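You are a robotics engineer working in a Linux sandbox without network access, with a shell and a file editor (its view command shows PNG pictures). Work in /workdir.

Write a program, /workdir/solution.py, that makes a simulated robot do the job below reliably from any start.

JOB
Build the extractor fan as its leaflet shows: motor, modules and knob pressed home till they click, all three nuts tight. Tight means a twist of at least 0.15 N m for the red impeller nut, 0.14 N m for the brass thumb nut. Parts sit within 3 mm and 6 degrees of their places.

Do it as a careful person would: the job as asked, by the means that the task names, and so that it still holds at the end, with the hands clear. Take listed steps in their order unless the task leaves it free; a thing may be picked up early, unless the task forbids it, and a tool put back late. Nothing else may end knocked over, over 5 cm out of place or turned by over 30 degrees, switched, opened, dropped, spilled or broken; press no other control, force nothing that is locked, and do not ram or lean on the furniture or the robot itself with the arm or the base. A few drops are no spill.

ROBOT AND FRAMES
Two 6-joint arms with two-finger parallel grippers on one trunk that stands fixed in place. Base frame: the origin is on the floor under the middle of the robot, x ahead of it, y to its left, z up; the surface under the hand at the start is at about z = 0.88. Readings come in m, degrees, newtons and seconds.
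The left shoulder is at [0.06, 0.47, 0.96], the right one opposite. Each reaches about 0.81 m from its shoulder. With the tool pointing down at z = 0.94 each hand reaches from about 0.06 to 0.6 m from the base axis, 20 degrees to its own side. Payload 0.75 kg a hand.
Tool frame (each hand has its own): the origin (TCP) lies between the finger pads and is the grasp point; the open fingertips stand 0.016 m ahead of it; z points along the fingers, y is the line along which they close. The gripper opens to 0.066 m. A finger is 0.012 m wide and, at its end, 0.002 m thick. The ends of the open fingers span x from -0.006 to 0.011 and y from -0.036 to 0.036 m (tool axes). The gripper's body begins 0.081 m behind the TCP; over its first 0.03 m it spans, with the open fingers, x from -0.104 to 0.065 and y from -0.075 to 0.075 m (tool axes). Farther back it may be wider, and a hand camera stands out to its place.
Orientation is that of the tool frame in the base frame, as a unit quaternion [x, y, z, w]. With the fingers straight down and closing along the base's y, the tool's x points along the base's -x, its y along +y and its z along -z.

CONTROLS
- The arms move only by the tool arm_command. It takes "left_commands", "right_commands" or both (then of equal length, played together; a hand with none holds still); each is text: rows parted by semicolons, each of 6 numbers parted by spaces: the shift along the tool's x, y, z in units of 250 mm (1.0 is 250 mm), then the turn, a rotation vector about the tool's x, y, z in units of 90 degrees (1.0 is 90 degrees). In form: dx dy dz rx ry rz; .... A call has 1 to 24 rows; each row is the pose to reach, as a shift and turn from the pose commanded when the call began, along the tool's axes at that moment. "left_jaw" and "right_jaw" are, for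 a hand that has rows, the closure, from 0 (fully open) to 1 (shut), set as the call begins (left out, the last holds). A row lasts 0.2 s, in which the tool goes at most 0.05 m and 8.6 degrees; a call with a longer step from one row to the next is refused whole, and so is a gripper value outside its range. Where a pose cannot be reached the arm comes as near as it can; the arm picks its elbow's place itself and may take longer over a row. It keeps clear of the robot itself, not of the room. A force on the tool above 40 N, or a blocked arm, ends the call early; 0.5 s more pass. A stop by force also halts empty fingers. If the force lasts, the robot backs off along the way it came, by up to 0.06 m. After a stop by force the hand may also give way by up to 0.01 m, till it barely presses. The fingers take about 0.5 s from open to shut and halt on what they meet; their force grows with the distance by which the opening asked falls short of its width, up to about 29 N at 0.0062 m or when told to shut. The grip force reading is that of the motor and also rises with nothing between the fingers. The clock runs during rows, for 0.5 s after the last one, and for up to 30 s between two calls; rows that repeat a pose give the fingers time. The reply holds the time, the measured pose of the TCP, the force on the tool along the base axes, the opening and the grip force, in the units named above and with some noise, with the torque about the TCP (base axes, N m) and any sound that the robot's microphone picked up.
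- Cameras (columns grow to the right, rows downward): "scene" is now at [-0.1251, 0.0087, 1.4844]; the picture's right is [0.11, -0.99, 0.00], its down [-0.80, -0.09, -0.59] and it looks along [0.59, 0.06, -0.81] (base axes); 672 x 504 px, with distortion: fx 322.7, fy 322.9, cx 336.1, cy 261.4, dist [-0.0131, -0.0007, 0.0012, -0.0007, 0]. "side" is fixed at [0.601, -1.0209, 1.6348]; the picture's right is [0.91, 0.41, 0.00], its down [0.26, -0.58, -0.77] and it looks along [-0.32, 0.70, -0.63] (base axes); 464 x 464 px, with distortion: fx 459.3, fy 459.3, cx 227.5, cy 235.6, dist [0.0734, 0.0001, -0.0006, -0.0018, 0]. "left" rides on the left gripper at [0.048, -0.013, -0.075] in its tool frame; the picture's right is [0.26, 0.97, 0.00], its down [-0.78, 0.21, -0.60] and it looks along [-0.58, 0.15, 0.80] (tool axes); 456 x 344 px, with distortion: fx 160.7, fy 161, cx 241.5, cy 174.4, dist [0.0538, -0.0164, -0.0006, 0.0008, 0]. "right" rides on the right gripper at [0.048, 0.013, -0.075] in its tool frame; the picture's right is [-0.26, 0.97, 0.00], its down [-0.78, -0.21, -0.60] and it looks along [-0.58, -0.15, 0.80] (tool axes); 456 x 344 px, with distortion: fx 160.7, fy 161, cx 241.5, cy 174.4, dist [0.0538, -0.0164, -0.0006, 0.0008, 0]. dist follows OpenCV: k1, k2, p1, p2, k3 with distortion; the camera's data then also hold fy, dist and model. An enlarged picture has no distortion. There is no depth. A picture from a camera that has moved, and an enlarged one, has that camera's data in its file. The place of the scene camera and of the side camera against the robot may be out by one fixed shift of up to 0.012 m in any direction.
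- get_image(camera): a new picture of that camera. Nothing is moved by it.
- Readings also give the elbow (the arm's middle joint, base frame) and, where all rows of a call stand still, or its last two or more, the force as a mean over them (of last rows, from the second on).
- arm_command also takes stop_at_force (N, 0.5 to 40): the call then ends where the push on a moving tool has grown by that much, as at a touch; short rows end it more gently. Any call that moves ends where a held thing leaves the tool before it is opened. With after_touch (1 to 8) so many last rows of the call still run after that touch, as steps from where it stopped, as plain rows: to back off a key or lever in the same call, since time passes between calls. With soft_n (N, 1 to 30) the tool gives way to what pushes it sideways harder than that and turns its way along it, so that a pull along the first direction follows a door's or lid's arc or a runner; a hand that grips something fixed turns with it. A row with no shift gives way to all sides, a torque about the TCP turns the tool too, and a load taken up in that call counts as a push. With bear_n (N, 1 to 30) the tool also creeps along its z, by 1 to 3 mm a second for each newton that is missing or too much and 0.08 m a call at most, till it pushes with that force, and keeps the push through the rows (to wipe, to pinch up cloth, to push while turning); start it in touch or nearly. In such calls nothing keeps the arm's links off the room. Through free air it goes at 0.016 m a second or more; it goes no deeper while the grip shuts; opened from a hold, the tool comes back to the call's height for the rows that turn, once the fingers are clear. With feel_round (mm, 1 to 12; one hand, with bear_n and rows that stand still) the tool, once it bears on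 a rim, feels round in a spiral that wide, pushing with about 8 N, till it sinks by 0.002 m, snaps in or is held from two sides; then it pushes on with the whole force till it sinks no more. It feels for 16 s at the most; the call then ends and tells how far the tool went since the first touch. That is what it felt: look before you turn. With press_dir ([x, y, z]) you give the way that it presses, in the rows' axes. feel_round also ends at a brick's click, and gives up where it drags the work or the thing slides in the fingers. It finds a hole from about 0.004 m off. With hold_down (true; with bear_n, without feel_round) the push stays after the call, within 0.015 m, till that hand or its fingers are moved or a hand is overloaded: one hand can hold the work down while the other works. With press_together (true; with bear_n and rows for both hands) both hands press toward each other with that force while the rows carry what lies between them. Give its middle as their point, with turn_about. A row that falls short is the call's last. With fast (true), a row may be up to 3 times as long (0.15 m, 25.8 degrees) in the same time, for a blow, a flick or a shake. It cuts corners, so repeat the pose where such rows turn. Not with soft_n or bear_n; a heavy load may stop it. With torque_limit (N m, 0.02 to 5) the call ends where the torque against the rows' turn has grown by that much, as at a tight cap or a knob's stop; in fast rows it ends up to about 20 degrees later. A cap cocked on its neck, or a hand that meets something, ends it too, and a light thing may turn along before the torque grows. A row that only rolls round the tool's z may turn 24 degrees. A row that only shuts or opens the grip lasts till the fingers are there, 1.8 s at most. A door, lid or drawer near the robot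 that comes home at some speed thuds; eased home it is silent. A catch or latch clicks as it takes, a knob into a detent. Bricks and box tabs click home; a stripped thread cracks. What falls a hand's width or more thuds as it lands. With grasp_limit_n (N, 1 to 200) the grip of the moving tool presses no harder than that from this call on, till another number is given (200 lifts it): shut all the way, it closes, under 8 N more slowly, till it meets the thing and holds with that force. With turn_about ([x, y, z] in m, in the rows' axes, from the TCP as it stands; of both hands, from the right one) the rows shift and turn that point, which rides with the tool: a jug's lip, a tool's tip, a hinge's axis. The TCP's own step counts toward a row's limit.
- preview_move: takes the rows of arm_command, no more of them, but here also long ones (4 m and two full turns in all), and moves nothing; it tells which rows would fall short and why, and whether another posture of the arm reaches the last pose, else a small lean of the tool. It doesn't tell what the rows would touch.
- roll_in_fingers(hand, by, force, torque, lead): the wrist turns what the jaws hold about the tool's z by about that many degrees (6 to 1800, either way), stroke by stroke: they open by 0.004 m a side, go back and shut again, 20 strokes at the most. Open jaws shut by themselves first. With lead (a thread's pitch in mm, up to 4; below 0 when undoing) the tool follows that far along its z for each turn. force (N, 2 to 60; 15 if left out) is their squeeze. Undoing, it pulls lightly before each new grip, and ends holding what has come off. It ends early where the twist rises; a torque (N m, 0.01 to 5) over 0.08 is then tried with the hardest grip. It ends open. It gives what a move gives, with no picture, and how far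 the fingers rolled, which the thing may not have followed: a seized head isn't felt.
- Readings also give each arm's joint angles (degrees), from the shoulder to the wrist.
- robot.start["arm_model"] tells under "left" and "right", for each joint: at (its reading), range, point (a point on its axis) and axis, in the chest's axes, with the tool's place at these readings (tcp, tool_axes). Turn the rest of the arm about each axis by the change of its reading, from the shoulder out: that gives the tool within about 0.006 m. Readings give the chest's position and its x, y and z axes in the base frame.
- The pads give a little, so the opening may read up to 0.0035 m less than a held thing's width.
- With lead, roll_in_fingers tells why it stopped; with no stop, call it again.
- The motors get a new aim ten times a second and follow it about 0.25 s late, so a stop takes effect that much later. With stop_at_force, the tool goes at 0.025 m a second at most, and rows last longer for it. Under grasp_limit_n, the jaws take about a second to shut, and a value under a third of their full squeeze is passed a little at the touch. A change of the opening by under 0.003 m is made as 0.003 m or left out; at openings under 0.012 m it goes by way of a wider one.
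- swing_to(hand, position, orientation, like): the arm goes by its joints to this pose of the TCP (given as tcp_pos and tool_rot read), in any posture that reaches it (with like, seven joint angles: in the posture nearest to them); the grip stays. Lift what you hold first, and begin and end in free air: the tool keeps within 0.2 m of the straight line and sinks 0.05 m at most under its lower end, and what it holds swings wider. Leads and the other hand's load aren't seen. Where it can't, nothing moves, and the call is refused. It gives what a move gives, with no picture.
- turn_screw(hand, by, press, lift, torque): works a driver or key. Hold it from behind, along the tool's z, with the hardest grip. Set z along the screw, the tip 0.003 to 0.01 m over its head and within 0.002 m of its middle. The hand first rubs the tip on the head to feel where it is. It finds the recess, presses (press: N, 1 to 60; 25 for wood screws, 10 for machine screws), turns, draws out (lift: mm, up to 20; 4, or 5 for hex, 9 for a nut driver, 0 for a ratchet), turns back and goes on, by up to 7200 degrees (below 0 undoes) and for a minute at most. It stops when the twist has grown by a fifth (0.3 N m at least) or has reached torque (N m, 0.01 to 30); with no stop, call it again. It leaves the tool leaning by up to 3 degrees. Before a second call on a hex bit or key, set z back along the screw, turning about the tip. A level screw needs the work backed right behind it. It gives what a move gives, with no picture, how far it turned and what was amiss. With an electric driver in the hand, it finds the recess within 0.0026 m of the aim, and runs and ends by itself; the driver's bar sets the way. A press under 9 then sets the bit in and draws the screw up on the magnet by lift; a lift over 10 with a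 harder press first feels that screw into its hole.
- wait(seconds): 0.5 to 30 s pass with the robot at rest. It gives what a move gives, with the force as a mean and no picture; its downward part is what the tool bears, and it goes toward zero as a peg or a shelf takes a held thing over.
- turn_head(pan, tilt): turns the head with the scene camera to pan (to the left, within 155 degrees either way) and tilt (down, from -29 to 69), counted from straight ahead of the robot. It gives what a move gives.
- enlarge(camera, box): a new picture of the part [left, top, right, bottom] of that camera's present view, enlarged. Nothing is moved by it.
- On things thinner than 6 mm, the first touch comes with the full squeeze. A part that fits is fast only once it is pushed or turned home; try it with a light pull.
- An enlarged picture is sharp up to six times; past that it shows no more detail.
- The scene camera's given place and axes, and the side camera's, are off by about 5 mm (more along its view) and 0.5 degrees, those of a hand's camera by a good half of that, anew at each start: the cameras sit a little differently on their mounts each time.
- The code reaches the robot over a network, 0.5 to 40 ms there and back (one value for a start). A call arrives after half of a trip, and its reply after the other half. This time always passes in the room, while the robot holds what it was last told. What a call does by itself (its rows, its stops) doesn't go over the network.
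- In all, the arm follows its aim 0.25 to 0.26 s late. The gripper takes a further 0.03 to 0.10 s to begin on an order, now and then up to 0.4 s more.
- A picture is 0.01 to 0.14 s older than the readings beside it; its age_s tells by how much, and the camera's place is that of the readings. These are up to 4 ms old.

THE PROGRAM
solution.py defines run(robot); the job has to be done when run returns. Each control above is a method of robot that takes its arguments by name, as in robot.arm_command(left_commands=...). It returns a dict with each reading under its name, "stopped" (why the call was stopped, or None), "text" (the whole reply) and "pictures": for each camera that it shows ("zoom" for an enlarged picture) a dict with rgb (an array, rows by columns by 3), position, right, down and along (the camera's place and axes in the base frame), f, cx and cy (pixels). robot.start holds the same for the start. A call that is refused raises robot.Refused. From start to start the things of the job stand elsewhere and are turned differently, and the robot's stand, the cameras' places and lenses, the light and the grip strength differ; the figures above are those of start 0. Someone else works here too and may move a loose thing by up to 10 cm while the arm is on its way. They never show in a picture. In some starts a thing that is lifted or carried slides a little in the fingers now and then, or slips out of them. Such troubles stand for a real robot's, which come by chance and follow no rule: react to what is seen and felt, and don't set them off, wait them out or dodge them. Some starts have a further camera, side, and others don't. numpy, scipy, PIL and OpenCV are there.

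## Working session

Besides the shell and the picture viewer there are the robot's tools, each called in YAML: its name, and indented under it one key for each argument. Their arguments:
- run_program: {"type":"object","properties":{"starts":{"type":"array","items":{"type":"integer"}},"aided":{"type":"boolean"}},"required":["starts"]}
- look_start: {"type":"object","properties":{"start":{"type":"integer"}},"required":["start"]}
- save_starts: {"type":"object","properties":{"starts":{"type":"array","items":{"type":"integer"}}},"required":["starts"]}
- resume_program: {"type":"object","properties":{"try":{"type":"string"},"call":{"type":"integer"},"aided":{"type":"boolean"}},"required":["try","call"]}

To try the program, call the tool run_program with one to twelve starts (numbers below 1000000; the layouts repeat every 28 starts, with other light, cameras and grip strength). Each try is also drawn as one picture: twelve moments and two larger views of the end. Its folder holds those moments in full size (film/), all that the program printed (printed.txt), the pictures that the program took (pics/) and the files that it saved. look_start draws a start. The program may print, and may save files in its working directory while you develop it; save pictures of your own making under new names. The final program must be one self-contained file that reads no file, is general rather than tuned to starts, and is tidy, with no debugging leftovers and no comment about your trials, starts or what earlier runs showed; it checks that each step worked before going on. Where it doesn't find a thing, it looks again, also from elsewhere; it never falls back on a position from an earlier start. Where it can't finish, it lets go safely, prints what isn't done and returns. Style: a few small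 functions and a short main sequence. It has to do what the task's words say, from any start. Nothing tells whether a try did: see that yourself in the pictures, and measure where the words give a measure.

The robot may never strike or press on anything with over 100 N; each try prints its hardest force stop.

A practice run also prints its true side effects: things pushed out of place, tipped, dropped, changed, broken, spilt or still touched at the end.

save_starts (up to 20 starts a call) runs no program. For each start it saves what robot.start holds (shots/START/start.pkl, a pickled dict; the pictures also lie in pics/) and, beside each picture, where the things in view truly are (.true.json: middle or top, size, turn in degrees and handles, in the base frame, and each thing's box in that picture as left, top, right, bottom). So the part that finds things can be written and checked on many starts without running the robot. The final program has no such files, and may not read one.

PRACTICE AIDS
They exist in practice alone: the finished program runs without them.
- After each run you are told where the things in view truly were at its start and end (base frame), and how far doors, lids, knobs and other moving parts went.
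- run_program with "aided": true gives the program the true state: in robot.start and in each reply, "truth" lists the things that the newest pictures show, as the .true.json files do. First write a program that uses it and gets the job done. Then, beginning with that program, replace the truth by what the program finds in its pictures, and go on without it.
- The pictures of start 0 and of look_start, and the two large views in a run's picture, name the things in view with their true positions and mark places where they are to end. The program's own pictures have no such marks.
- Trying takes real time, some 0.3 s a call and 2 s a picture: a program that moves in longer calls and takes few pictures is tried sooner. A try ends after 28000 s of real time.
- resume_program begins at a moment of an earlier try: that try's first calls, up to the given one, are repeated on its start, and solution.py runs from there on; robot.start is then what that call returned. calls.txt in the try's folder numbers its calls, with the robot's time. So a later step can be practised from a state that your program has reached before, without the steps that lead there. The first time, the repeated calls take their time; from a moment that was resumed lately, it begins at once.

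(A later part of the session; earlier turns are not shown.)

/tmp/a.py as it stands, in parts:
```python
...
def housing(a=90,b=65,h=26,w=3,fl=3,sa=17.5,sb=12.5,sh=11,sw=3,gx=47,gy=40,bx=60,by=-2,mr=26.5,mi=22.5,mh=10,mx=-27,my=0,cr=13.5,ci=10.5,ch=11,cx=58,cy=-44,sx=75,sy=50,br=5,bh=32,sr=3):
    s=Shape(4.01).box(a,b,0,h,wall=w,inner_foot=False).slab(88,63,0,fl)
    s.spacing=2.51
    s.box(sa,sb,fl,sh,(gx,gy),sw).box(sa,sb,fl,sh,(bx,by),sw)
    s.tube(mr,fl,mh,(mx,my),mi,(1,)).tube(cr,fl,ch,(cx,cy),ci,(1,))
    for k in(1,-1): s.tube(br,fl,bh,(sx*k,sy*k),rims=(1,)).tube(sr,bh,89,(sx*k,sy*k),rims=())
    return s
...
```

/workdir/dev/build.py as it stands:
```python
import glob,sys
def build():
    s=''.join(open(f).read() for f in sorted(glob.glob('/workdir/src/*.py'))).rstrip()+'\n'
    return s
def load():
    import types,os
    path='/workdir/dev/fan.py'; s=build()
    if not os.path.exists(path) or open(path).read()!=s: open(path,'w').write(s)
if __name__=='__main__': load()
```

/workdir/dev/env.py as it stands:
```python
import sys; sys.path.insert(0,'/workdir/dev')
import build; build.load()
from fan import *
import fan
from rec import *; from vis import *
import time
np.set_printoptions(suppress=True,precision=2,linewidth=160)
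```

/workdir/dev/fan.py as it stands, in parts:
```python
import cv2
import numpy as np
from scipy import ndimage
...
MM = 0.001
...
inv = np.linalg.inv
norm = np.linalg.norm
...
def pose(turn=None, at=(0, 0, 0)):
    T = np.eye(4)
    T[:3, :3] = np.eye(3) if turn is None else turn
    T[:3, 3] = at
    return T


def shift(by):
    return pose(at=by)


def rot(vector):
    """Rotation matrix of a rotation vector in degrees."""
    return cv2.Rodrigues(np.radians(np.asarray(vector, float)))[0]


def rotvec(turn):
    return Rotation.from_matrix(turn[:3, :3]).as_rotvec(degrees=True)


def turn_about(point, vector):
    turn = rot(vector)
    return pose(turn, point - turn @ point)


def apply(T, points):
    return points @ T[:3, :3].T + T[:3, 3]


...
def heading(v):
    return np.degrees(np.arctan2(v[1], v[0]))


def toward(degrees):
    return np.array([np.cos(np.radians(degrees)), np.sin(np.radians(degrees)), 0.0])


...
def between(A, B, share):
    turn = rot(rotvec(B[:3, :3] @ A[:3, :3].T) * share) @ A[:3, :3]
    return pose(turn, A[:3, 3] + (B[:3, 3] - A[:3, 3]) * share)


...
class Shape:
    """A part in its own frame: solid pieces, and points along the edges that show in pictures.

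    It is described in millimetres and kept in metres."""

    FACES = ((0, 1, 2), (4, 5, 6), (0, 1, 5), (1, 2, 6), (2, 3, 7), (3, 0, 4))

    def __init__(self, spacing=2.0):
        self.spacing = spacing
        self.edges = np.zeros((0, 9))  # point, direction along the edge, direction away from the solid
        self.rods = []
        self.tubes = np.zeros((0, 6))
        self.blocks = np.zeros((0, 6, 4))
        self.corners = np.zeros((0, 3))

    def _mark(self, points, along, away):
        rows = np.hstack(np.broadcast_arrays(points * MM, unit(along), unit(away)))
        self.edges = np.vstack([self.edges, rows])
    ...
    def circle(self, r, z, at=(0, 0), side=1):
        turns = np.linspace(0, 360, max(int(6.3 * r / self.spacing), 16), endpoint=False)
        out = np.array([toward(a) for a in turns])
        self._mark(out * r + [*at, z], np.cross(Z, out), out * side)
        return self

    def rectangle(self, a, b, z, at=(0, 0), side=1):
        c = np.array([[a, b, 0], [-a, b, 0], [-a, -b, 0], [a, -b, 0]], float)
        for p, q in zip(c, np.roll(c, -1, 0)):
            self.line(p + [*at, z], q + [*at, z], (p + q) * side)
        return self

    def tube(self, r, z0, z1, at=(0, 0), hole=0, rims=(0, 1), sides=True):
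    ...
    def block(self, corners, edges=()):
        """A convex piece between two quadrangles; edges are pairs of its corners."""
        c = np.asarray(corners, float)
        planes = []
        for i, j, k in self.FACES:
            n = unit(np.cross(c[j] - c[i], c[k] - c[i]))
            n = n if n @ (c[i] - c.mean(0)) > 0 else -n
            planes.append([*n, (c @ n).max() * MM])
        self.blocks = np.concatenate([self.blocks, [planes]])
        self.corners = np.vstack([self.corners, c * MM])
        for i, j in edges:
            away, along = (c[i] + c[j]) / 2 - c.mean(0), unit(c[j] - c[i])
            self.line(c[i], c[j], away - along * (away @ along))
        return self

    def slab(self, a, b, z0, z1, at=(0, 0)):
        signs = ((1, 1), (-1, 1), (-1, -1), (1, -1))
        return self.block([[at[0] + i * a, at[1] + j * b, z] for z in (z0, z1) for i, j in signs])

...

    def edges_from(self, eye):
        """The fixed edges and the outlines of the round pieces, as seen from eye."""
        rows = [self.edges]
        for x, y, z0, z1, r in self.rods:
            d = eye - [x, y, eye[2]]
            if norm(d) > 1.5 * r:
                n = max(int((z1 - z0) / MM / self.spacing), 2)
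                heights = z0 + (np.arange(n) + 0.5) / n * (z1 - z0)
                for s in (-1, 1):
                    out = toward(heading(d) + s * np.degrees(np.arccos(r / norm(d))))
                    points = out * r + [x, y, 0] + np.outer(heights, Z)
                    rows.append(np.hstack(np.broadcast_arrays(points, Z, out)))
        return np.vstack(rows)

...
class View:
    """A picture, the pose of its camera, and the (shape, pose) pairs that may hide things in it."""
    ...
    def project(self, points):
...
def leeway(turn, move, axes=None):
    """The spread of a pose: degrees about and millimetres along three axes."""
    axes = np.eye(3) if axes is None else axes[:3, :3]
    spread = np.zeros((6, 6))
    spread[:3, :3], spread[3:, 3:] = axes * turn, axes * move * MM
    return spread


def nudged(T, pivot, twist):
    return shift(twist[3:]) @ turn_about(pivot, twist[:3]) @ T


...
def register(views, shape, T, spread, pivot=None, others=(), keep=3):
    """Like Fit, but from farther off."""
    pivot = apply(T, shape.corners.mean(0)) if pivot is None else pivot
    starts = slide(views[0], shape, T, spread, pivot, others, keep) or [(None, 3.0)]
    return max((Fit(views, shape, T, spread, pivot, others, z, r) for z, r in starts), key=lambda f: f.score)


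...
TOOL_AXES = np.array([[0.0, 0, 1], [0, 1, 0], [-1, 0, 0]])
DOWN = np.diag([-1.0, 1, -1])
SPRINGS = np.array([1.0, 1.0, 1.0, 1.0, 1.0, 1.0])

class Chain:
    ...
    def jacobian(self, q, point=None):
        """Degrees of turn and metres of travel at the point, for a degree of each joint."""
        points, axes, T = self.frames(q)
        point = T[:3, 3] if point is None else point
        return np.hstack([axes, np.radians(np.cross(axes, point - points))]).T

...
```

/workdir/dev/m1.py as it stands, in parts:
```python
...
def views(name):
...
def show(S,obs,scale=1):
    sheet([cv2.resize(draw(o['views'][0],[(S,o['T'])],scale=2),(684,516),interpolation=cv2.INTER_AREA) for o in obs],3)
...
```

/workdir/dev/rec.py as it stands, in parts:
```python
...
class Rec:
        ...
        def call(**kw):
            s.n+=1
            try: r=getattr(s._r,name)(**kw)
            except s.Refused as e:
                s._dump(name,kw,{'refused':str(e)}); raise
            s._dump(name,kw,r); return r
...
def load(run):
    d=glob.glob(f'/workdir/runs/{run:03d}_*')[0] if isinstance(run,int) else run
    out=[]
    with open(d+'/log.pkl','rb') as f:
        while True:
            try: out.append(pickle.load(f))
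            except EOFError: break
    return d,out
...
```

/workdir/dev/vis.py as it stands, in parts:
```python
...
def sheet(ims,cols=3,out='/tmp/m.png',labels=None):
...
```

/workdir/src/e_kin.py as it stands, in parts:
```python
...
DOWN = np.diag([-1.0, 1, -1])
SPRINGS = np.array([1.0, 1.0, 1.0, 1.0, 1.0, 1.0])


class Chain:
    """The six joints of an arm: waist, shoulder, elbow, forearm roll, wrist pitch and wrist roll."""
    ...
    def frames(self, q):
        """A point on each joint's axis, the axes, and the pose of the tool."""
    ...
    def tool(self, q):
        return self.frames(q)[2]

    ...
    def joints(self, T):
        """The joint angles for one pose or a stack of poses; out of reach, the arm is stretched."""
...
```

```bash
cd /workdir && cat > src/c_parts.py <<'E'
# ---------------------------------------------------------------- the fan's parts and the gripper

SEAT, STUDS = (-27, 0), ((75, 50), (-75, -50))
GREEN_SOCKET, BLUE_SOCKET, ROUND_SOCKET = (47, 40), (60, -2), (58, -43)
FINGERTIP = 15.9
PAD_MIDDLE = 3.4


def housing_shape():
    s = Shape(2.5).slab(87, 62, 0, 3).box(90, 65, 0, 25, wall=3, inner_foot=False).rectangle(87, 62, 3, side=-1)
    for at in (GREEN_SOCKET, BLUE_SOCKET):
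        s.box(17.5, 12.5, 3, 10, at, wall=3)
    s.tube(26.5, 3, 10, SEAT, hole=22.5).tube(13.2, 3, 10, ROUND_SOCKET, hole=10.4)
    for at in STUDS:
        s.tube(5, 3, 32, at).tube(2.8, 32, 90, at, rims=(1,))
    return s


def impeller_shape():
    s = Shape().tube(15.7, 0, 28, hole=4.2, rims=(1,))
    blade = np.array([[x, y, 8.3 + 0.4 * y] for x, y in ((13, -4.9), (41.2, -14.7), (41.2, 14.4), (13, 4.8))])
    for k in range(7):
        corners = blade @ rot(Z * k * 360 / 7).T
        s.block(np.vstack([corners - 1.2 * Z, corners]), [(4, 5), (5, 6), (6, 7)])
    return s


def motor_shape():
    s = Shape(1.5).tube(22, 0.4, 21.9).tube(21, 21.9, 23, rims=(1,), sides=False).tube(3.5, 23, 61)
    return s.circle(22.1, 7.8).circle(22.1, 16.7).circle(17.85, 23).circle(19.05, 23)


def cover_shape():
    s = Shape(3).box(90, 65, 0, 53).tube(17, 53, 67, SEAT, rims=(1,))
    for k, r in enumerate((44.4, 37.6, 34.2, 30.6, 26.8)):
        s.circle(r, 53, SEAT, (-1) ** (k + 1))
    for at in STUDS:
        s.circle(3.5, 53, at, -1)
    return s.circle(4.1, 53, BLUE_SOCKET, -1)


def brass_nut_shape():
    return Shape(1).tube(11, 0.5, 12.2, hole=3.3, rims=(0,)).tube(10.3, 12.2, 13, hole=3.3, rims=(1,), sides=False)


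def capacitor_shape():
    s = Shape(1.5).tube(8.9, 0, 1, rims=(0,), sides=False).tube(10, 1, 41, rims=())
    return s.tube(8.9, 41, 42, rims=(1,), sides=False)


def finger_sections(gap, side):
    """The corners of a finger's cross-sections, from its tip to the gripper's body."""
    sections = ((FINGERTIP, -1.8, 8.55, 0, 0.62), (-34.6, -19.6, 18.9, 5, 22.2), (-50, -24, 30, 6, 29), (-81, -24, 31, 8, 30))
    return np.array([[[x, side * (gap / MM / 2 + u), z] for x, u in ((a, near), (b, near), (b, far), (a, far))]
                     for z, a, b, near, far in sections])


def finger_shape(gap):
    s = Shape(1.5)
    for side in (-1, 1):
        c = finger_sections(gap, side)
        s.block(np.vstack(c[:2]), [(0, 1), (0, 4), (2, 6)]).block(np.vstack(c[1:3])).block(np.vstack(c[2:]))
    return s


E
cat > src/f_arm.py <<'E'
# ---------------------------------------------------------------- the arms

class Arm:
    """One arm. Its poses are true ones: the motors' readings with the joints' offsets added."""

    SLACK = np.array([0.15, 0.75, 0.5, 0.2, 0.35, 0.15])  # degrees by which the aim leads a moving joint
    SOFTNESS = np.array([0.32, 0.34, 0.31, 0.75, 0.85, 3.15])  # degrees for each N m

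    def __init__(self, rig, side):
        self.rig, self.side = rig, side
        self.chain = Chain(rig.reply["arm_model"][side], np.array(rig.reply["chest position"]))
        self.given_mount = inv(self.read) @ View(rig.reply["pictures"][side]).given
        self.mount = self.given_mount
        self.offsets = np.zeros(6)
        self.leads = np.array([-self.SLACK, self.SLACK])
        self.held, self.grip = None, None

    def reading(self, name):
        return np.array(self.rig.reply[f"{self.side}_{name}"])

    @property
    def read(self):
        return pose(Rotation.from_quat(self.reading("tool_rot")).as_matrix(), self.reading("tcp_pos"))

    @property
    def q(self):
        return self.chain.joints(self.read) + self.offsets

    @property
    def T(self):
        return self.chain.tool(self.q)

    @property
    def gap(self):
        return float(self.reading("finger_gap"))

    def lead(self):
        """By how much the aim of each joint is ahead of it, from the motors' torque."""
        points, axes, _ = self.chain.frames(self.q)
        torque = np.r_[(axes[:3] * np.cross(points[4] - points[:3], self.reading("wrist_force"))).sum(1),
                       axes[3:] @ self.reading("moment")]
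        return -self.SOFTNESS * torque

    def command(self, aims, gap=None, **options):
        """Sends one call whose rows are these joint aims."""
        back = inv(self.chain.tool(self.q - self.offsets + self.lead()))
        steps = [back @ self.chain.tool(q - self.offsets) for q in aims]
        rows = [" ".join(f"{v:.5f}" for v in [*(D[:3, 3] / 0.25), *(rotvec(D) / 90)]) for D in steps]
        options[f"{self.side}_commands"] = ";".join(rows)
        if gap is not None:
            options[f"{self.side}_jaw"] = float(np.clip(1 - gap / WIDEST, 0, 1))
        return self.rig.call("arm_command", **options)

    def follow(self, path, pace=1.0, rest=0, **options):
        """Goes through a list of joint angles, each joint's aim leading by its friction."""
        lead, at = self.lead(), self.q
        aims, ways = [at + lead], np.zeros(6, int)
        for q in path:
            moving = abs(q - at) > 0.04
            ways = np.where(moving, q > at, ways)
            lead = np.where(moving, self.leads[ways, range(6)], lead)
            at = np.where(moving, q, at)
            aims.append(q + lead)
        rows = self.paced(aims, pace)
        rows += rows[-1:] * rest
        for calls_left in range((len(rows) - 1) // 24, -1, -1):
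            count = -(-len(rows) // (calls_left + 1))
            before = self.q
            reply = self.command(rows[:count], **options)
            rows = rows[count:]
            if reply["stopped"]:
                return reply
        if not options.keys() & {"bear_n", "stop_at_force"}:
            moved = np.flatnonzero((self.q - before) * (2 * ways - 1) > 0.3)
            self.leads[ways[moved], moved] += 0.3 * (self.lead() - self.leads[ways, range(6)])[moved]
        return reply

    def paced(self, aims, pace):
        """Evenly spaced rows along a path of joint aims."""
        fine = np.vstack([np.linspace(a, b, int(abs(b - a).max() / 2) + 2)[1:] for a, b in zip(aims, aims[1:])])
        fine = np.vstack([aims[0], fine])
        poses = [self.chain.tool(q) for q in fine]
        steps = [max(norm(B[:3, 3] - A[:3, 3]) / 0.038, norm(rotvec(inv(A) @ B)) / 7.2) for A, B in zip(poses, poses[1:])]
        clock = np.r_[0, np.cumsum(steps)] / pace
        times = np.linspace(0, clock[-1], int(clock[-1]) + 2)[1:]
        return list(np.column_stack([np.interp(times, clock, column) for column in fine.T]))

    def straight(self, T):
        """Joint angles along the straight way to a pose."""
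        start = self.T
        n = int(max(norm(T[:3, 3] - start[:3, 3]) / (6 * MM), norm(rotvec(inv(start) @ T)) / 4)) + 1
        return [self.chain.joints(between(start, T, (k + 1) / n)) for k in range(n)]

    def line(self, T, pace=0.35, **options):
        return self.follow(self.straight(T), pace, **options)

    def miss(self, T):
        """Millimetres by which the fingertips are off a pose; height and turn count less."""
        tip = FINGERTIP * MM * Z
        off = (apply(self.T, tip) - apply(T, tip)) / MM
        return norm([*off[:2], 0.6 * off[2], 0.6 * norm(rotvec(inv(self.T) @ T))])

    def settle(self, T, within=1.0, tries=4):
        for _ in range(tries):
            if self.miss(T) < within:
                break
            self.line(T, rest=1)

    def set_gap(self, gap, rows=3, **options):
        return self.command([self.q + self.lead()] * rows, gap, **options)

    def view(self, points=None):
        """A picture of the hand's camera; with points, an enlarged one that takes them in."""
        picture = self.rig.picture(self.side, self.blank(), points)
        view = View(picture, screens=[(finger_shape(self.gap), np.eye(4))])
        view.q = self.chain.joints(view.given @ inv(self.given_mount))
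        return self.placed(view)

    def placed(self, view):
        view.tool = self.chain.tool(view.q + self.offsets)
        view.camera = view.tool @ self.mount
        view.screens = [(view.screens[0][0], view.tool)]
        return view

    def blank(self):
        """The camera where it is now, for telling where things would show."""
        view = self.rig.lenses[self.side]
        view.camera = self.T @ self.mount
        return view


E
python3 - <<'E'
import re
p='/workdir/src/e_kin.py';s=open(p).read()
s=s.replace("SPRINGS = np.array([1.0, 1.0, 1.0, 1.0, 1.0, 1.0])\n","WIDEST = 0.066\n")
open(p,'w').write(s)
E
grep -n "box" runs/006_start0/calls.txt | head -5; cat runs/008_start0/pics/032_zoom.json; echo; grep -n enlarge runs/008_start0/calls.txt | sed -n 10,12p
```

```text
{"position": [0.3058, -0.207, 1.0639], "right": [-0.5007, 0.8634, 0.0623], "down": [0.585, 0.2844, 0.7596], "along": [0.6381, 0.4167, -0.6473], "f": 400.1, "cx": 229.4, "cy": 312.9, "age_s": 0.022}
28:28 26.6 s enlarge
31:31 28.9 s enlarge
35:35 31.4 s enlarge
```

```bash
cd /workdir && python3 - <<'E'
p='/workdir/src/b_shape.py';s=open(p).read()
s=s.replace('''        self.corners = np.zeros((0, 3))

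    def _mark''','''        self.corners = np.zeros((0, 3))
        self.hulls = []

    def _mark''')
s=s.replace('''        self.corners = np.vstack([self.corners, c * MM])
        for i, j in edges:''','''        self.corners = np.vstack([self.corners, c * MM])
        self.hulls.append(c * MM)
        for i, j in edges:''')
s=s.replace('''    FACES = ((0, 1, 2), (4, 5, 6), (0, 1, 5), (1, 2, 6), (2, 3, 7), (3, 0, 4))''','''    FACES = ((0, 1, 2, 3), (4, 5, 6, 7), (0, 1, 5, 4), (1, 2, 6, 5), (2, 3, 7, 6), (3, 0, 4, 7))''')
s=s.replace("for i, j, k in self.FACES:","for i, j, k, _ in self.FACES:")
s=s.replace('''    def edges_from(self, eye):''','''    def skin(self, spacing):
        """Points all over the surface, that many millimetres apart."""
        def steps(length):
            return np.linspace(0, 1, int(length / MM / spacing) + 2)

        patches = []
        for a, b, c, d in (hull[list(face)] for hull in self.hulls for face in self.FACES):
            u, v = steps(max(norm(b - a), norm(c - d)))[:, None, None], steps(max(norm(d - a), norm(c - b)))[:, None]
            patches.append(((a + u * (b - a)) * (1 - v) + (d + u * (c - d)) * v).reshape(-1, 3))
        for x, y, z0, z1, r, hole in self.tubes:
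            rings = [(r, z0 + (z1 - z0) * t) for t in steps(z1 - z0)]
            rings += [(hole + (r - hole) * t, z) for t in steps(r - hole) for z in (z0, z1)]
            for radius, z in rings:
                t = 2 * np.pi * steps(2 * np.pi * radius)
                patches.append(np.column_stack([x + radius * np.cos(t), y + radius * np.sin(t), z + 0 * t]))
        points = np.vstack(patches)
        return points[np.unique(np.round(points / (0.5 * spacing * MM)), axis=0, return_index=True)[1]]

    def edges_from(self, eye):''')
open(p,'w').write(s)

p='/workdir/src/c_parts.py';s=open(p).read()
s=s[:s.index('def finger_shape')]+'''def finger_shape(gap, pieces=(0, 1, 2)):
    s = Shape(1.5)
    for side in (-1, 1):
        sections = finger_sections(gap, side)
        for k in pieces:
            s.block(np.vstack(sections[k:k + 2]), [(0, 1), (0, 4), (2, 6)] if k == 0 else [])
    return s


@cache
def gripper_points(gap):
    """Points on the fingers' front halves, and on the rest of the hand with its cameras."""
    body = finger_shape(gap, (1,)).slab(33, 75, -112, -81).slab(38, 23, -130, -84, (-70, 0))
    body.slab(17, 28, -98, -73, (50, 0)).slab(36, 36, -235, -215)
    return finger_shape(gap, (0,)).skin(4), body.skin(9)


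class Part:
    """A part of the fan: its shape, its place in the housing, how it is gripped, and where it is."""

    def __init__(self, name, shape, home=(0, 0, 0), grips=(), leans=(0,), spin=15, squeeze=20, pad=PAD_MIDDLE):
        self.name, self.shape, self.squeeze = name, shape, squeeze
        self.home = shift(np.array(home) * MM)
        self.spins = np.array([pose(rot(Z * a)) for a in range(0, 360, spin)])
        self.round = spin < 90
        self.grips = [Grip(*grip, lean, pad) for grip in grips for lean in leans]
        self.skin, self.coarse = shape.skin(1.8), shape.skin(8)
        self.middle = (shape.corners.min(0) + shape.corners.max(0)) / 2
        self.radius = norm(shape.corners - self.middle, axis=1).max()
        self.T, self.mounted = None, False

    @property
    def centre(self):
        return apply(self.T, self.middle)


class Grip:
    """A pose of the tool in a part's frame: the pads lie on a point, and the tool leans from the part's axis."""

    DEPTH = 11

    def __init__(self, point, direction, width, lean, pad):
        self.point, self.width, self.lean = np.array(point) * MM, width * MM, lean
        self.opening = min(self.width + 16 * MM, WIDEST)
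        turn = rot(Z * direction) @ rot(Y * lean) @ DOWN
        self.T = pose(turn, self.point - turn @ [pad * MM, 0, self.DEPTH * MM])


def fan_parts():
    """The housing, and the parts in the order in which they go on."""
    some = (0, 12, -12, 24, -24, 34, -34)
    every = (*some, 45, -45, 56, -56, 70, -70, 90, -90, 110, -110)

    def faces(*heights):
        return [((0, 0, z), a, (18, 28)[a // 90 % 2]) for z in heights for a in (0, 90, 180, 270)]

    def brass_nut(at):
        return Part("brass nut", brass_nut_shape(), (*at, 78), [((0, 0, 8), 0, 22)], every, pad=0)

    hub = [((*SEAT, 60), a, 34) for a in range(0, 360, 15)]
    return Part("housing", housing_shape(), spin=360), [
        Part("duct ring", Shape(3).tube(52, 0, 47.6, hole=48.7), (*SEAT, 3), [((0, 50.4, 37), 0, 3.3)], some),
        Part("motor", motor_shape(), (*SEAT, 3), [((0, 0, 15), 0, 44)], every),
        Part("impeller", impeller_shape(), (*SEAT, 26), [((0, 0, 22), 0, 31.5)], some),
        Part("red nut", Shape(1).tube(12, 0.6, 14.9), (*SEAT, 54), [((0, 0, 8.5), 0, 24)], every, pad=0),
        Part("humidity module", Shape(1.5).box(13.7, 8.8, 0.2, 42.8), (*GREEN_SOCKET, 3), faces(33, 23), every, 360),
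        Part("capacitor", capacitor_shape(), (*ROUND_SOCKET, 3), [((0, 0, z), 0, 20) for z in (33, 23)], every),
        Part("timer module", Shape(1.5).box(13.7, 8.7, 0.2, 58.2).tube(3, 58.2, 85), (*BLUE_SOCKET, 3), faces(48, 34), every, 360),
        Part("cover", cover_shape(), (0, 0, 25), hub, some, 360),
        brass_nut(STUDS[0]), brass_nut(STUDS[1]),
        Part("knob", Shape(1).tube(9, 0.6, 13.9), (*BLUE_SOCKET, 79), [((0, 0, 8.5), 0, 18)], every)]


'''
s=s.replace("FINGERTIP = 15.9\n","WIDEST = 0.066\nDOWN = np.diag([-1.0, 1, -1])\nFINGERTIP = 15.9\n")
open(p,'w').write(s)

p='/workdir/src/e_kin.py';s=open(p).read()
s=s.replace("DOWN = np.diag([-1.0, 1, -1])\n","").replace("WIDEST = 0.066\n","")
s=s.rstrip()+'''

    def reaching(self, T):
        """The pose, leaned towards the shoulder as far as it takes to get there."""
        axis = toward(heading(T[:3, 3] - self.shoulder) - 90)
        poses = np.array([turn_about(T[:3, 3], axis * lean) @ T for lean in range(0, 50, 2)])
        return poses[np.argmax(self.joints(poses)[:, 2] > self.LOW[2] - 4)]


'''
open(p,'w').write(s)
p='/workdir/src/a_geom.py';s=open(p).read()
s=s.replace("import cv2\n","from functools import cache\n\nimport cv2\n",1)
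open(p,'w').write(s)
E
cat > src/g_rig.py <<'E'
# ---------------------------------------------------------------- the robot and what it knows of itself

class Trouble(Exception):
    """A step went wrong."""


class Rig:
    """The robot, with one running estimate of its joints' offsets, its head's error and the housing's place."""

    def __init__(self, robot):
        self.robot, self.reply = robot, robot.start
        self.lenses = {name: View(picture) for name, picture in robot.start["pictures"].items()}
        self.arms = [Arm(self, "left"), Arm(self, "right")]
        self.housing, self.parts = fan_parts()
        self.board = None
        self.sounds = []
        joints = [0.8, 1.0, 1.0, 1.8, 1.5, 2.0]
        self.doubt = np.diag([*joints, *joints, 0.5, 0.5, 0.5, 8 * MM, 8 * MM, 8 * MM, 0, 0, 0])

    def call(self, name, **options):
        try:
            self.reply = getattr(self.robot, name)(**options)
        except self.robot.Refused as refusal:
            raise Trouble(f"{name} was refused: {refusal}") from None
        self.sounds += [line for line in self.reply["text"].splitlines() if line.startswith("sound")]
        return self.reply

    def picture(self, camera, lens, points=None):
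        if points is None:
            return self.robot.get_image(camera=camera)["pictures"][camera]
        uv = lens.project(points)
        half = lens.size / 2 * np.clip((np.ptp(uv, axis=0) / lens.size).max() * 1.1, 0.16, 0.99)
        middle = np.clip((uv.min(0) + uv.max(0)) / 2, half, lens.size - half)
        box = [int(v) for v in (*(middle - half), *(middle + half))]
        return self.robot.enlarge(camera=camera, box=box)["pictures"]["zoom"]

    def view(self, points=None):
        """A picture of the scene camera; with points, an enlarged one that takes them in."""
        lens = self.lenses["scene"]
        return View(self.picture("scene", lens, points), lens.camera)

    def others(self, *left_out):
        """The shapes and poses of the things that may hide another."""
        for arm in self.arms:
            if arm.held:
                arm.held.T = arm.T @ arm.grip
        return [(p.shape, p.T) for p in (self.housing, *self.parts) if p.T is not None and p not in left_out]

    def move_housing(self, T):
        self.housing.T = T
        for part in self.parts:
            if part.mounted:
                part.T = T @ part.home

    def doubt_housing(self, turn, move):
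        """The housing may have shifted by so many degrees and millimetres."""
        spread = self.doubt @ self.doubt.T + np.diag(np.r_[np.zeros(18), turn, move * MM, move * MM] ** 2)
        self.doubt = np.linalg.cholesky(spread)

    def effects(self, eye, arm=None, q=None):
        """How each unknown shifts the housing as a camera at eye sees it."""
        effects = np.zeros((6, 21))
        if arm:
            first = 6 * self.arms.index(arm)
            effects[:, first:first + 6] = -arm.chain.jacobian(q, eye)
        else:
            effects[:, 12:18] = -np.eye(6)
        effects[:, 18] = [*Z, *np.radians(np.cross(Z, eye - self.housing.T[:3, 3]))]
        effects[3:5, 19:] = np.eye(2)
        return effects

    def sight_housing(self, views, arm=None, least=0.3):
        """Fits the housing in a camera's views and learns from it. Gives its pose as that camera sees it."""
        eye, before = views[0].eye.copy(), views[0].camera
        effects = self.effects(eye, arm, views[0].q + arm.offsets if arm else None)
        spread = np.hstack([effects @ self.doubt, leeway(0.15, 0.6) if arm else leeway(0.03, 1.0)])
        fit = register(views, self.housing.shape, self.housing.T, spread, eye, self.others(self.housing))
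        if fit.score < least or fit.count < 60:
            return None
        change = self.doubt @ fit.z[:21]
        self.doubt = self.doubt @ np.linalg.cholesky(inv(fit.information)[:21, :21])
        for each, offsets in zip(self.arms, change[:12].reshape(2, 6)):
            each.offsets = each.offsets + offsets
        head = self.lenses["scene"]
        head.camera = nudged(head.camera, head.eye, change[12:18])
        self.move_housing(nudged(self.housing.T, self.housing.T[:3, 3], np.r_[0, 0, change[18:], 0]))
        for view in views:
            view.camera = arm.placed(view).camera if arm else head.camera
        self.fit = fit
        return views[0].camera @ inv(before) @ fit.T


E
cat > src/h_room.py <<'E'
# ---------------------------------------------------------------- free space

COUNTER, BOARD = 0.880, 0.889
BOARD_SHAPE = Shape(6).box(110, 380, -9, 0)
KEEP_OUT = (  # x from, x to, y from, y to (from the board's middle) and height of what stands round the board
    (0.130, 0.182, -0.145, 0.065, 0.897), (0.128, 0.21, -0.44, -0.17, 0.912), (0.128, 0.197, 0.120, 0.190, 0.977),
    (0.195, 0.6, -0.44, 0.11, 0.96), (0.22, 0.6, -0.44, -0.13, 1.02), (0.225, 0.6, 0.11, 0.40, 1.11),
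    (0.34, 0.6, -0.9, 0.9, 1.40), (-0.14, 0.6, -0.9, -0.435, 1.16))


class Terrain:
    """The height of everything on the counter, but for some parts left out."""

    CELL = 2 * MM
    CORNER, SIZE = np.array([-0.1, -0.9]), np.array([500, 900])
    MARGINS = ((1, 1.0), (3, 2.5), (6, 10), (10, 22))  # cells sideways, millimetres upward

    def __init__(self, rig, *left_out):
        self.heights = np.full(self.SIZE, COUNTER, np.float32)
        for x0, x1, y0, y1, top in ((-0.11, 0.11, -0.38, 0.38, BOARD), *KEEP_OUT):
            outline = self.cells(apply(rig.board, np.array([[x0, y0, 0], [x1, y0, 0], [x1, y1, 0], [x0, y1, 0]])))
            patch = cv2.fillConvexPoly(np.zeros_like(self.heights), outline[:, ::-1].astype(np.int32), top)
            self.heights = np.maximum(self.heights, patch)
        held = [arm.held for arm in rig.arms]
        for part in (rig.housing, *rig.parts):
            if part.T is not None and part not in (*left_out, *held):
                points = apply(part.T, part.skin)
                np.maximum.at(self.heights, tuple(self.cells(points).T), points[:, 2].astype(np.float32))
        self.maps = [cv2.dilate(self.heights, cv2.getStructuringElement(cv2.MORPH_ELLIPSE, (2 * n + 1,) * 2)) + up * MM
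                     for n, up in self.MARGINS]

    def cells(self, points):
        return np.clip(np.rint((points[..., :2] - self.CORNER) / self.CELL), 0, self.SIZE - 1).astype(np.int32)

    def lack(self, poses, points, level):
        """For each pose, how much higher it would have to be to keep the points clear."""
        lacks = [np.zeros(0)]
        for chunk in np.array_split(poses.astype(np.float32), len(poses) // 500 + 1):
            placed = points.astype(np.float32) @ chunk[:, :3, :3].transpose(0, 2, 1) + chunk[:, None, :3, 3]
            cells = self.cells(placed)
            lacks.append((self.maps[level][cells[..., 0], cells[..., 1]] - placed[..., 2]).max(1, initial=-1))
        return np.concatenate(lacks)

    def admits(self, poses, gap, level=0):
        """Which poses of the tool are free; level 1 asks for more room."""
        tips, body = gripper_points(round(gap, 3))
        free = np.ones(len(poses), bool)
        for points, margin in ((body[::23], level + 1), (tips[::11], level), (body, level + 1), (tips, level)):
            free[free] = self.lack(poses[free], points, margin) < 0
        return free


def travel(arm, goal, **options):
    """Goes by the joints to a pose, high enough to pass over what lies between."""
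    chain, start, end = arm.chain, arm.q, arm.chain.joints(goal)
    poses = np.array([chain.tool(q) for q in np.linspace(start, end, int(abs(end - start).max() / 2.5) + 3)])
    points = np.vstack(gripper_points(round(max(arm.gap, options.get("gap", 0)), 2)))
    if arm.held:
        points = np.vstack([points, apply(arm.grip, arm.held.coarse)])
    lack = Terrain(arm.rig).lack(poses, points, 3)
    height = max((poses[:, 2, 3] + lack)[lack > 0], default=0)

    def raised(T, share=1.0):
        return chain.joints(chain.reaching(shift(Z * max(height - T[2, 3], 0) * share) @ T))

    shares = np.linspace(0, 1, 5)
    path = [raised(poses[0], s) for s in shares] + [raised(T) for T in poses] + [raised(goal, s) for s in shares[::-1]]
    if arm.follow(path, rest=1, **options)["stopped"]:
        raise Trouble(f"the {arm.side} arm was stopped on its way")


def park(arm):
    """Folds the arm back, out of the other one's way and out of the head's view."""
    waist = 30 if arm.side == "left" else -30
    travel(arm, arm.chain.tool(np.array([waist, -42, 118, 0, 100, 0])))


def tool_turn(yaw, lean=0, towards=0):
    """The fingers point down, turned by yaw, and then lean out in the direction towards."""
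    return rot(-lean * toward(towards + 90)) @ rot(Z * yaw) @ DOWN


def vantages(arm, target, distances):
    """Free poses from which the hand's camera sees a point, just ahead of the fingers."""
    out = heading(target - arm.chain.shoulder)
    turns = [tool_turn(out + yaw, lean, out + aside) for yaw in range(-150, 151, 30)
             for lean, aside in ((0, 0), (15, 0), (20, -60), (20, 60), (30, 0), (35, -30), (35, 30), (45, 0))]
    poses = np.array([pose(turn, target - turn[:, 2] * d) for turn in turns for d in distances])
    poses = poses[arm.chain.margin(poses) > 4]
    return poses[Terrain(arm.rig).admits(poses, WIDEST, 2)]


def calibrate(arm):
    """Learns the camera's place from the fingers, and the joints' offsets from a few views of the housing."""
    rig = arm.rig
    poses = vantages(arm, apply(rig.housing.T, 0.02 * Z), (0.11, 0.15, 0.2))
    for k in range(4):
        joints = arm.chain.joints(poses)
        spreads = [rig.effects(T[:3, 3], arm, q) @ rig.doubt / np.repeat([[0.15], [0.6 * MM]], 3, 0) for T, q in zip(poses, joints)]
        worth = [np.linalg.slogdet(s @ s.T + np.eye(6))[1] for s in spreads] - abs(joints - arm.q).max(1) / 80
        travel(arm, poses[np.argmax(worth)], gap=WIDEST)
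        if k == 0:
            find_mount(arm)
        rig.sight_housing([arm.view(apply(rig.housing.T, rig.housing.shape.corners))], arm)


def find_mount(arm):
    fingers = finger_shape(arm.gap)
    view = arm.view(apply(arm.T, fingers.edges[fingers.edges[:, 2] > -0.025, :3]))
    view.screens = []
    fit = register([view], fingers, view.tool, leeway(0.3, 2.5), view.eye, keep=5)
    if fit.score < 0.35:
        raise Trouble(f"the {arm.side} camera does not show the fingers")
    arm.mount = inv(fit.T) @ view.camera
    arm.fit = fit


E
cat > dev/shim.py <<'E'
"""Development helpers: truth -> poses, logging, checkpoints."""
from fan import *
import fan, pickle, glob, os, sys, time
from rec import Rec
NAMES={'grey duct ring':'duct ring','fan motor':'motor','black impeller':'impeller','red impeller nut':'red nut','green humidity module':'humidity module','yellow capacitor':'capacitor','blue timer module':'timer module','fan cover':'cover','brass thumb nut':'brass nut','blue timer knob':'knob','fan housing':'housing'}
_log=None
def log(*a):
    global _log
    if _log is None: _log=open('log.txt','a')
    print(*a,file=_log,flush=True)
def from_truth(rig):
    tr=rig.robot.start['truth']
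    free=[rig.housing,*rig.parts]
    for t in tr:
        if t['name']=='fan parts board': rig.board=shift([*t['centre'][:2],BOARD])
        p=next((p for p in free if p.name==NAMES.get(t['name'])),None)
        if p:
            free.remove(p);R=rot(Z*t['yaw'])@rot(X*t['tilt']*(t['tilt']>60));p.T=pose(R,t['centre']-R@p.middle)
    rig.housing.T[2,3]=BOARD
def save(rig,tag=''):
    r=rig.robot;rig.robot=None
    pickle.dump(rig,open(f'ck_{r.n+getattr(rig,"base",0):04d}{tag}.pkl','wb'));rig.robot=r
def restore(robot,path):
    rig=pickle.load(open(path,'rb'));rig.robot=robot;rig.reply=robot.start;rig.base=int(os.path.basename(path)[3:7]);return rig
def mm(v): return np.round(np.asarray(v)*1e3,1)
def off(A,B):
    "B relative to A: mm, deg"
    D=inv(A)@B;return '%s mm %s deg'%(mm(D[:3,3]),rotvec(D).round(1))
E
cat > solution.py <<'E'
exec(open('/workdir/dev/env.py').read())
from shim import *
def run(robot):
    robot=Rec(robot);rig=Rig(robot);from_truth(rig);H0=rig.housing.T.copy()
    for a in rig.arms: park(a)
    rig.doubt_housing(2,10)
    old=Rig.sight_housing
    def sh(s,views,arm=None,**k):
        T=old(s,views,arm,**k)
        log(arm and arm.side,T is not None and ('%.2f %d'%(s.fit.score,s.fit.count),off(H0,T),off(H0,s.housing.T)),arm and arm.offsets);return T
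    Rig.sight_housing=sh
    rig.sight_housing([rig.view(apply(H0,rig.housing.shape.corners))]);rig.view()
    for a in rig.arms:
        calibrate(a);log('mount',a.fit.score,off(a.given_mount,a.mount),a.leads);park(a)
    rig.sight_housing([rig.view(apply(H0,rig.housing.shape.corners))])
    Rig.sight_housing=old
    save(rig)
E
cat > /tmp/t.py <<'E'
exec(open('/workdir/dev/env.py').read())
from shim import *
import types
st=pickle.load(open('/workdir/shots/0/start.pkl','rb'));st['truth']=json.load(open('/workdir/shots/0/pics/000_scene.true.json'))['things']
t=time.time();rig=Rig(types.SimpleNamespace(start=st));from_truth(rig);print(time.time()-t,[len(p.skin) for p in rig.parts],[len(g) for g in gripper_points(.05)])
t=time.time();T=Terrain(rig);print(time.time()-t)
a=rig.arms[1];print(a.q,a.chain.tool(np.array([-30, -42, 118, 0, 100, 0])),len(vantages(a,rig.housing.T[:3,3],(.11,.15,.2))))
v=rig.lenses['scene'];im=cv2.resize(v.rgb.astype(np.uint8),None,fx=2.5,fy=2.5,interpolation=cv2.INTER_CUBIC)
st=pickle.load(open('/workdir/shots/1/start.pkl','rb'));v=View(st['pictures']['scene']);im=cv2.resize(v.rgb.astype(np.uint8),None,fx=3,fy=3,interpolation=cv2.INTER_CUBIC)
B=shift([.332,-.19,BOARD]);v.camera=v.camera@inv(register([v],BOARD_SHAPE,B,leeway(.5,8),v.eye).T@inv(B)) if 0 else inv(register([v],BOARD_SHAPE,B,leeway(.5,8),v.eye).T@inv(B))@v.camera
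for x0,x1,y0,y1,top in KEEP_OUT:
    x1=min(x1,.34)
    for z in(.88,top):
        uv=v.project(np.array([[x0,y0,0],[x1,y0,0],[x1,y1,0],[x0,y1,0]])+[.332,-.19,z]);cv2.polylines(im,[((uv+.5)*3).astype(np.int32)],True,(255,0,0) if z>.88 else (0,255,0),1)
sheet([im[200:1050,650:]])
E
python3 /tmp/t.py
```

```text
0.11965179443359375 [5788, 3078, 5914, 632, 1570, 1374, 2225, 26204, 630, 630, 452] [888, 1332]
0.019173383712768555
[ 61.05  24.    48.47  -0.03 108.29  61.04] [[-0.86  0.5   0.06  0.19]
 [ 0.5   0.87 -0.03 -0.54]
 [-0.07  0.   -1.    1.1 ]
 [ 0.    0.    0.    1.  ]] 208
```

View /tmp/m.png

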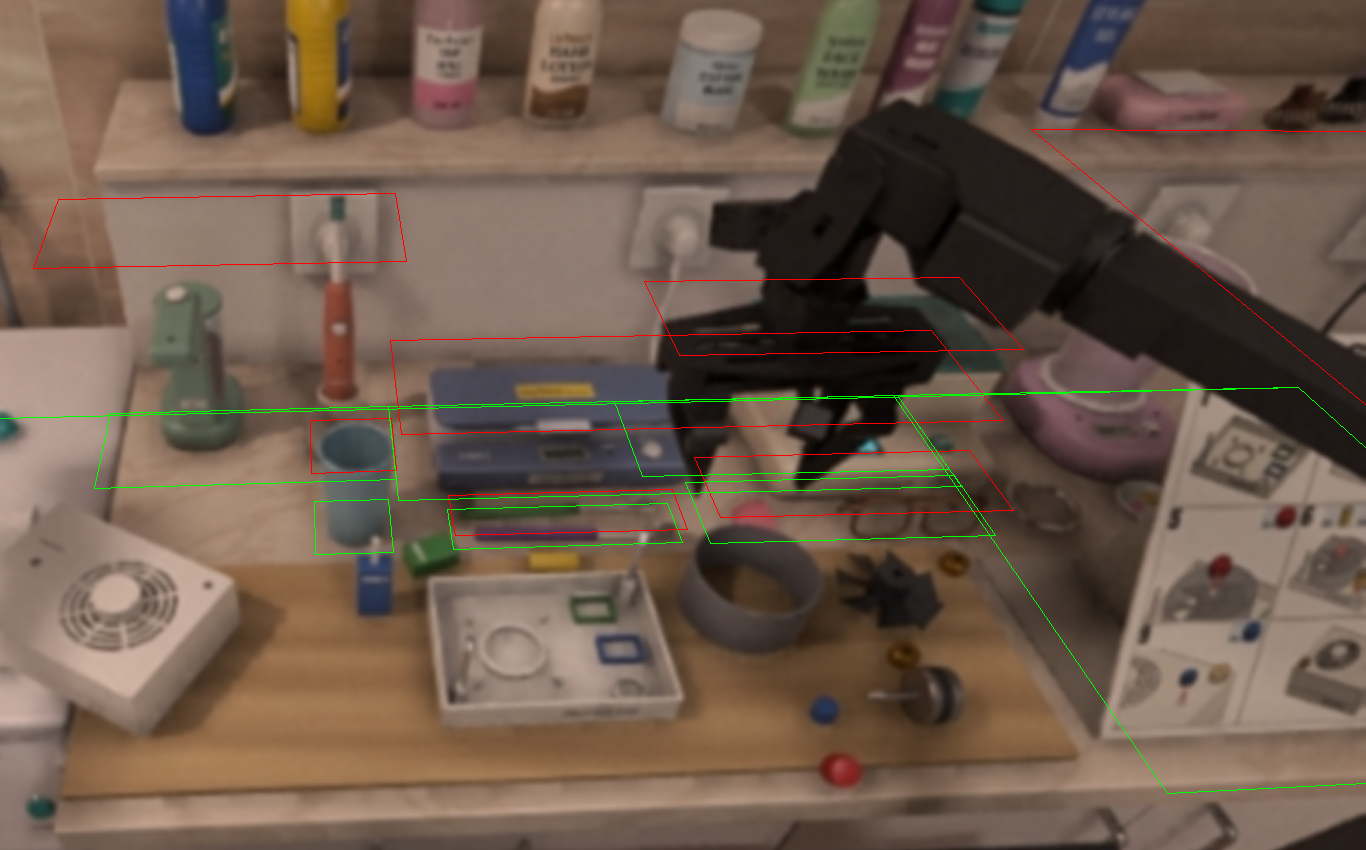

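```bash
cd /workdir && python3 - <<'E'
p='/workdir/src/h_room.py';s=open(p).read()
s=s.replace("(0.34, 0.6, -0.9, 0.9, 1.40), (-0.14, 0.6, -0.9, -0.435, 1.16))","(0.34, 0.6, -0.9, 0.9, 1.40), (-0.1, 0.12, -0.9, -0.41, 1.15), (0.12, 0.6, -0.9, -0.42, 0.96),\n    (0.22, 0.6, -0.9, -0.42, 1.15))")
s=s.replace("waist = 30 if arm.side == \"left\" else -30","waist = 25 if arm.side == \"left\" else -25").replace("[waist, -42, 118, 0, 100, 0]","[waist, -42, 103, 0, 112, 0]")
open(p,'w').write(s)
E
cat > /tmp/t.py <<'E'
exec(open('/workdir/dev/env.py').read())
st=pickle.load(open('/workdir/shots/0/start.pkl','rb'))
print(Chain(st['arm_model']['right'],np.array(st['chest position'])).tool(np.array([-25, -42, 103, 0, 112, 0])))
E
python3 /tmp/t.py
```

```text
[[-0.9   0.42  0.11  0.18]
 [ 0.42  0.91 -0.05 -0.52]
 [-0.12  0.   -0.99  1.17]
 [ 0.    0.    0.    1.  ]]
```

run_program:
  starts: [0,1,8]
  aided: true

```text
start 0: the program ran to its end; ended at 42 s after 26 calls; force stops 0; side effects: none; picture: runs/009_start0/film.png
truly, at the start (base frame, m): fan housing middle [0.332, 0.02, 0.934], turned -90.0 degrees; grey duct ring middle [0.377, -0.155, 0.913], turned -90.0 degrees; black impeller middle [0.384, -0.284, 0.903], turned -90.0 degrees; fan cover middle [0.388, 0.356, 0.922], turned -144.0 degrees; fan motor middle [0.27, -0.125, 0.92], turned -90.0 degrees; red impeller nut middle [0.227, -0.271, 0.897], turned 6.0 degrees; blue timer module middle [0.387, 0.155, 0.931], turned -90.0 degrees; green humidity module middle [0.223, 0.236, 0.898], turned 152.0 degrees; yellow capacitor middle [0.425, 0.004, 0.899], turned 10.0 degrees; brass thumb nut middle [0.268, -0.197, 0.895], turned -107.0 degrees; brass thumb nut middle [0.224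, -0.036, 0.895], turned 62.0 degrees; blue timer knob middle [0.303, -0.245, 0.896], turned -35.0 degrees; fan parts board middle [0.332, 0.01, 0.884], turned -90.0 degrees; tooth mug middle [0.494, 0.165, 0.928], turned 0.0 degrees; toothbrush middle [0.471, -0.035, 0.888], turned -92.0 degrees; toothbrush middle [0.504, -0.025, 0.888], turned -88.0 degrees
truly, at the end (base frame, m): fan housing middle [0.332, 0.02, 0.934], turned -90.0 degrees; grey duct ring middle [0.377, -0.155, 0.913], turned -90.0 degrees; black impeller middle [0.384, -0.284, 0.903], turned -90.0 degrees; fan cover middle [0.388, 0.356, 0.922], turned -144.0 degrees; fan motor middle [0.27, -0.125, 0.92], turned -90.0 degrees; red impeller nut middle [0.227, -0.271, 0.897], turned 6.0 degrees; blue timer module middle [0.387, 0.155, 0.931], turned -90.0 degrees; green humidity module middle [0.223, 0.236, 0.898], turned 152.0 degrees; yellow capacitor middle [0.425, 0.004, 0.899], turned 10.0 degrees; brass thumb nut middle [0.268, -0.197, 0.895], turned -107.0 degrees; brass thumb nut middle [0.224, -0.036, 0.895], turned 62.0 degrees; blue timer knob middle [0.303, -0.245, 0.896], turned -35.0 degrees; fan leaflet middle [0.334, -0.605, 1.013], turned -90.0 degrees; tablet middle [0.474, -0.602, 0.886], turned -108.0 degrees; tablet middle [0.486, -0.579, 0.886], turned 0.0 degrees; face cloth middle [0.454, 0.568, 0.853], its own corners [[0.365, 0.455, 0.853], [0.561, 0.477, 0.854], [0.54, 0.674, 0.853], [0.344, 0.652, 0.853]], 100% lying open
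truly, parts that move: ultrasonic cleaner lid turns from 0 (shut) to 98 (open) degrees: -0 at the start, -0 to -0 on the way, -0 at the end; ultraviolet steriliser start button slides from 0 (shut) to 3 (open) mm: -0 at the start, -0 to -0 on the way, -0 at the end

start 1: the program ran to its end; ended at 41 s after 27 calls; force stops 0; side effects: none; picture: runs/009_start1/film.png
truly, at the start (base frame, m): fan housing middle [0.332, -0.18, 0.934], turned -90.0 degrees; grey duct ring middle [0.377, -0.355, 0.913], turned -90.0 degrees; black impeller middle [0.384, -0.484, 0.903], turned -90.0 degrees; fan cover middle [0.37, 0.177, 0.922], turned 58.0 degrees; fan motor middle [0.266, -0.443, 0.911], turned 88.0 degrees; red impeller nut middle [0.215, -0.378, 0.893], turned 164.0 degrees; blue timer module middle [0.387, -0.045, 0.931], turned -90.0 degrees; green humidity module middle [0.438, -0.098, 0.898], turned -161.0 degrees; yellow capacitor middle [0.423, -0.202, 0.899], turned -13.0 degrees; brass thumb nut middle [0.315, -0.469, 0.895], turned 93.0 degrees; brass thumb nut middle [0.412, -0.558, 0.895], turned 132.0 degrees; blue timer knob middle [0.265, -0.384, 0.896], turned 40.0 degrees; fan parts board middle [0.332, -0.19, 0.884], turned -90.0 degrees; face cloth middle [0.454, 0.368, 0.853], its own corners [[0.365, 0.255, 0.853], [0.561, 0.277, 0.854], [0.54, 0.474, 0.853], [0.344, 0.452, 0.853]], 100% lying open; toothbrush middle [0.471, -0.235, 0.888], turned -92.0 degrees; toothbrush middle [0.504, -0.225, 0.888], turned -88.0 degrees
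truly, at the end (base frame, m): fan housing middle [0.332, -0.18, 0.934], turned -90.0 degrees; grey duct ring middle [0.377, -0.355, 0.913], turned -90.0 degrees; black impeller middle [0.384, -0.484, 0.903], turned -90.0 degrees; fan cover middle [0.37, 0.177, 0.922], turned 58.0 degrees; fan motor middle [0.266, -0.443, 0.911], turned 88.0 degrees; red impeller nut middle [0.215, -0.378, 0.893], turned 164.0 degrees; blue timer module middle [0.387, -0.045, 0.931], turned -90.0 degrees; green humidity module middle [0.438, -0.098, 0.898], turned -161.0 degrees; yellow capacitor middle [0.423, -0.202, 0.899], turned -13.0 degrees; brass thumb nut middle [0.315, -0.469, 0.895], turned 93.0 degrees; brass thumb nut middle [0.412, -0.558, 0.895], turned 132.0 degrees; blue timer knob middle [0.265, -0.384, 0.896], turned 40.0 degrees; fan leaflet middle [0.334, -0.805, 1.013], turned -90.0 degrees; spectacles middle [0.479, -0.545, 0.901], turned -90.0 degrees; washing machine programme dial middle [0.284, 0.505, 0.762], turned to -0.0 degrees (shut 0.0, open 240.0); ultrasonic cleaner start button middle [0.536, -0.59, 0.927], slid to -0.0 (shut 0.0, open 0.003)
truly, parts that move: ultraviolet steriliser start button slides from 0 (shut) to 3 (open) mm: -0 at the start, -0 to -0 on the way, -0 at the end; washing machine programme dial turns from 0 (shut) to 240 (open) degrees: -0 at the start, -0 to -0 on the way, -0 at the end; ultrasonic cleaner start button slides from 0 (shut) to 3 (open) mm: -0 at the start, -0 to -0 on the way, -0 at the end; sensor soap dispenser power button slides from 0 (shut) to 3 (open) mm: -0 at the start, -0 to -0 on the way, -0 at the end

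start 8: the program ran to its end; ended at 38 s after 25 calls; force stops 0; side effects: none; picture: runs/009_start8/film.png
truly, at the start (base frame, m): fan housing middle [0.49, -0.017, 0.934], turned 13.0 degrees; grey duct ring middle [0.527, -0.205, 0.913], turned -90.0 degrees; black impeller middle [0.534, -0.334, 0.903], turned -90.0 degrees; fan cover middle [0.519, 0.307, 0.922], turned -100.0 degrees; fan motor middle [0.619, -0.273, 0.902], turned 88.0 degrees; red impeller nut middle [0.384, -0.135, 0.897], turned 120.0 degrees; blue timer module middle [0.537, 0.105, 0.931], turned -90.0 degrees; green humidity module middle [0.366, 0.236, 0.896], turned -61.0 degrees; yellow capacitor middle [0.6, 0.184, 0.896], turned 35.0 degrees; brass thumb nut middle [0.387, -0.296, 0.895], turned -105.0 degrees; brass thumb nut middle [0.365, -0.252, 0.892], turned -21.0 degrees; blue timer knob middle [0.392, -0.411, 0.896], turned 104.0 degrees; fan parts board middle [0.482, -0.04, 0.884], turned -90.0 degrees; toothbrush middle [0.621, -0.085, 0.888], turned -92.0 degrees; tooth mug middle [0.644, 0.115, 0.928], turned 0.0 degrees; toothbrush middle [0.654, -0.075, 0.888], turned -88.0 degrees
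truly, at the end (base frame, m): fan housing middle [0.49, -0.017, 0.934], turned 13.0 degrees; grey duct ring middle [0.527, -0.205, 0.913], turned -90.0 degrees; black impeller middle [0.534, -0.334, 0.903], turned -90.0 degrees; fan cover middle [0.519, 0.307, 0.922], turned -100.0 degrees; fan motor middle [0.619, -0.273, 0.902], turned 88.0 degrees; red impeller nut middle [0.384, -0.135, 0.897], turned 120.0 degrees; blue timer module middle [0.537, 0.105, 0.931], turned -90.0 degrees; green humidity module middle [0.366, 0.236, 0.896], turned -61.0 degrees; yellow capacitor middle [0.6, 0.184, 0.896], turned 35.0 degrees; brass thumb nut middle [0.387, -0.296, 0.895], turned -105.0 degrees; brass thumb nut middle [0.365, -0.252, 0.892], turned -21.0 degrees; blue timer knob middle [0.392, -0.411, 0.896], turned 104.0 degrees; fan leaflet middle [0.484, -0.655, 1.013], turned -90.0 degrees
```

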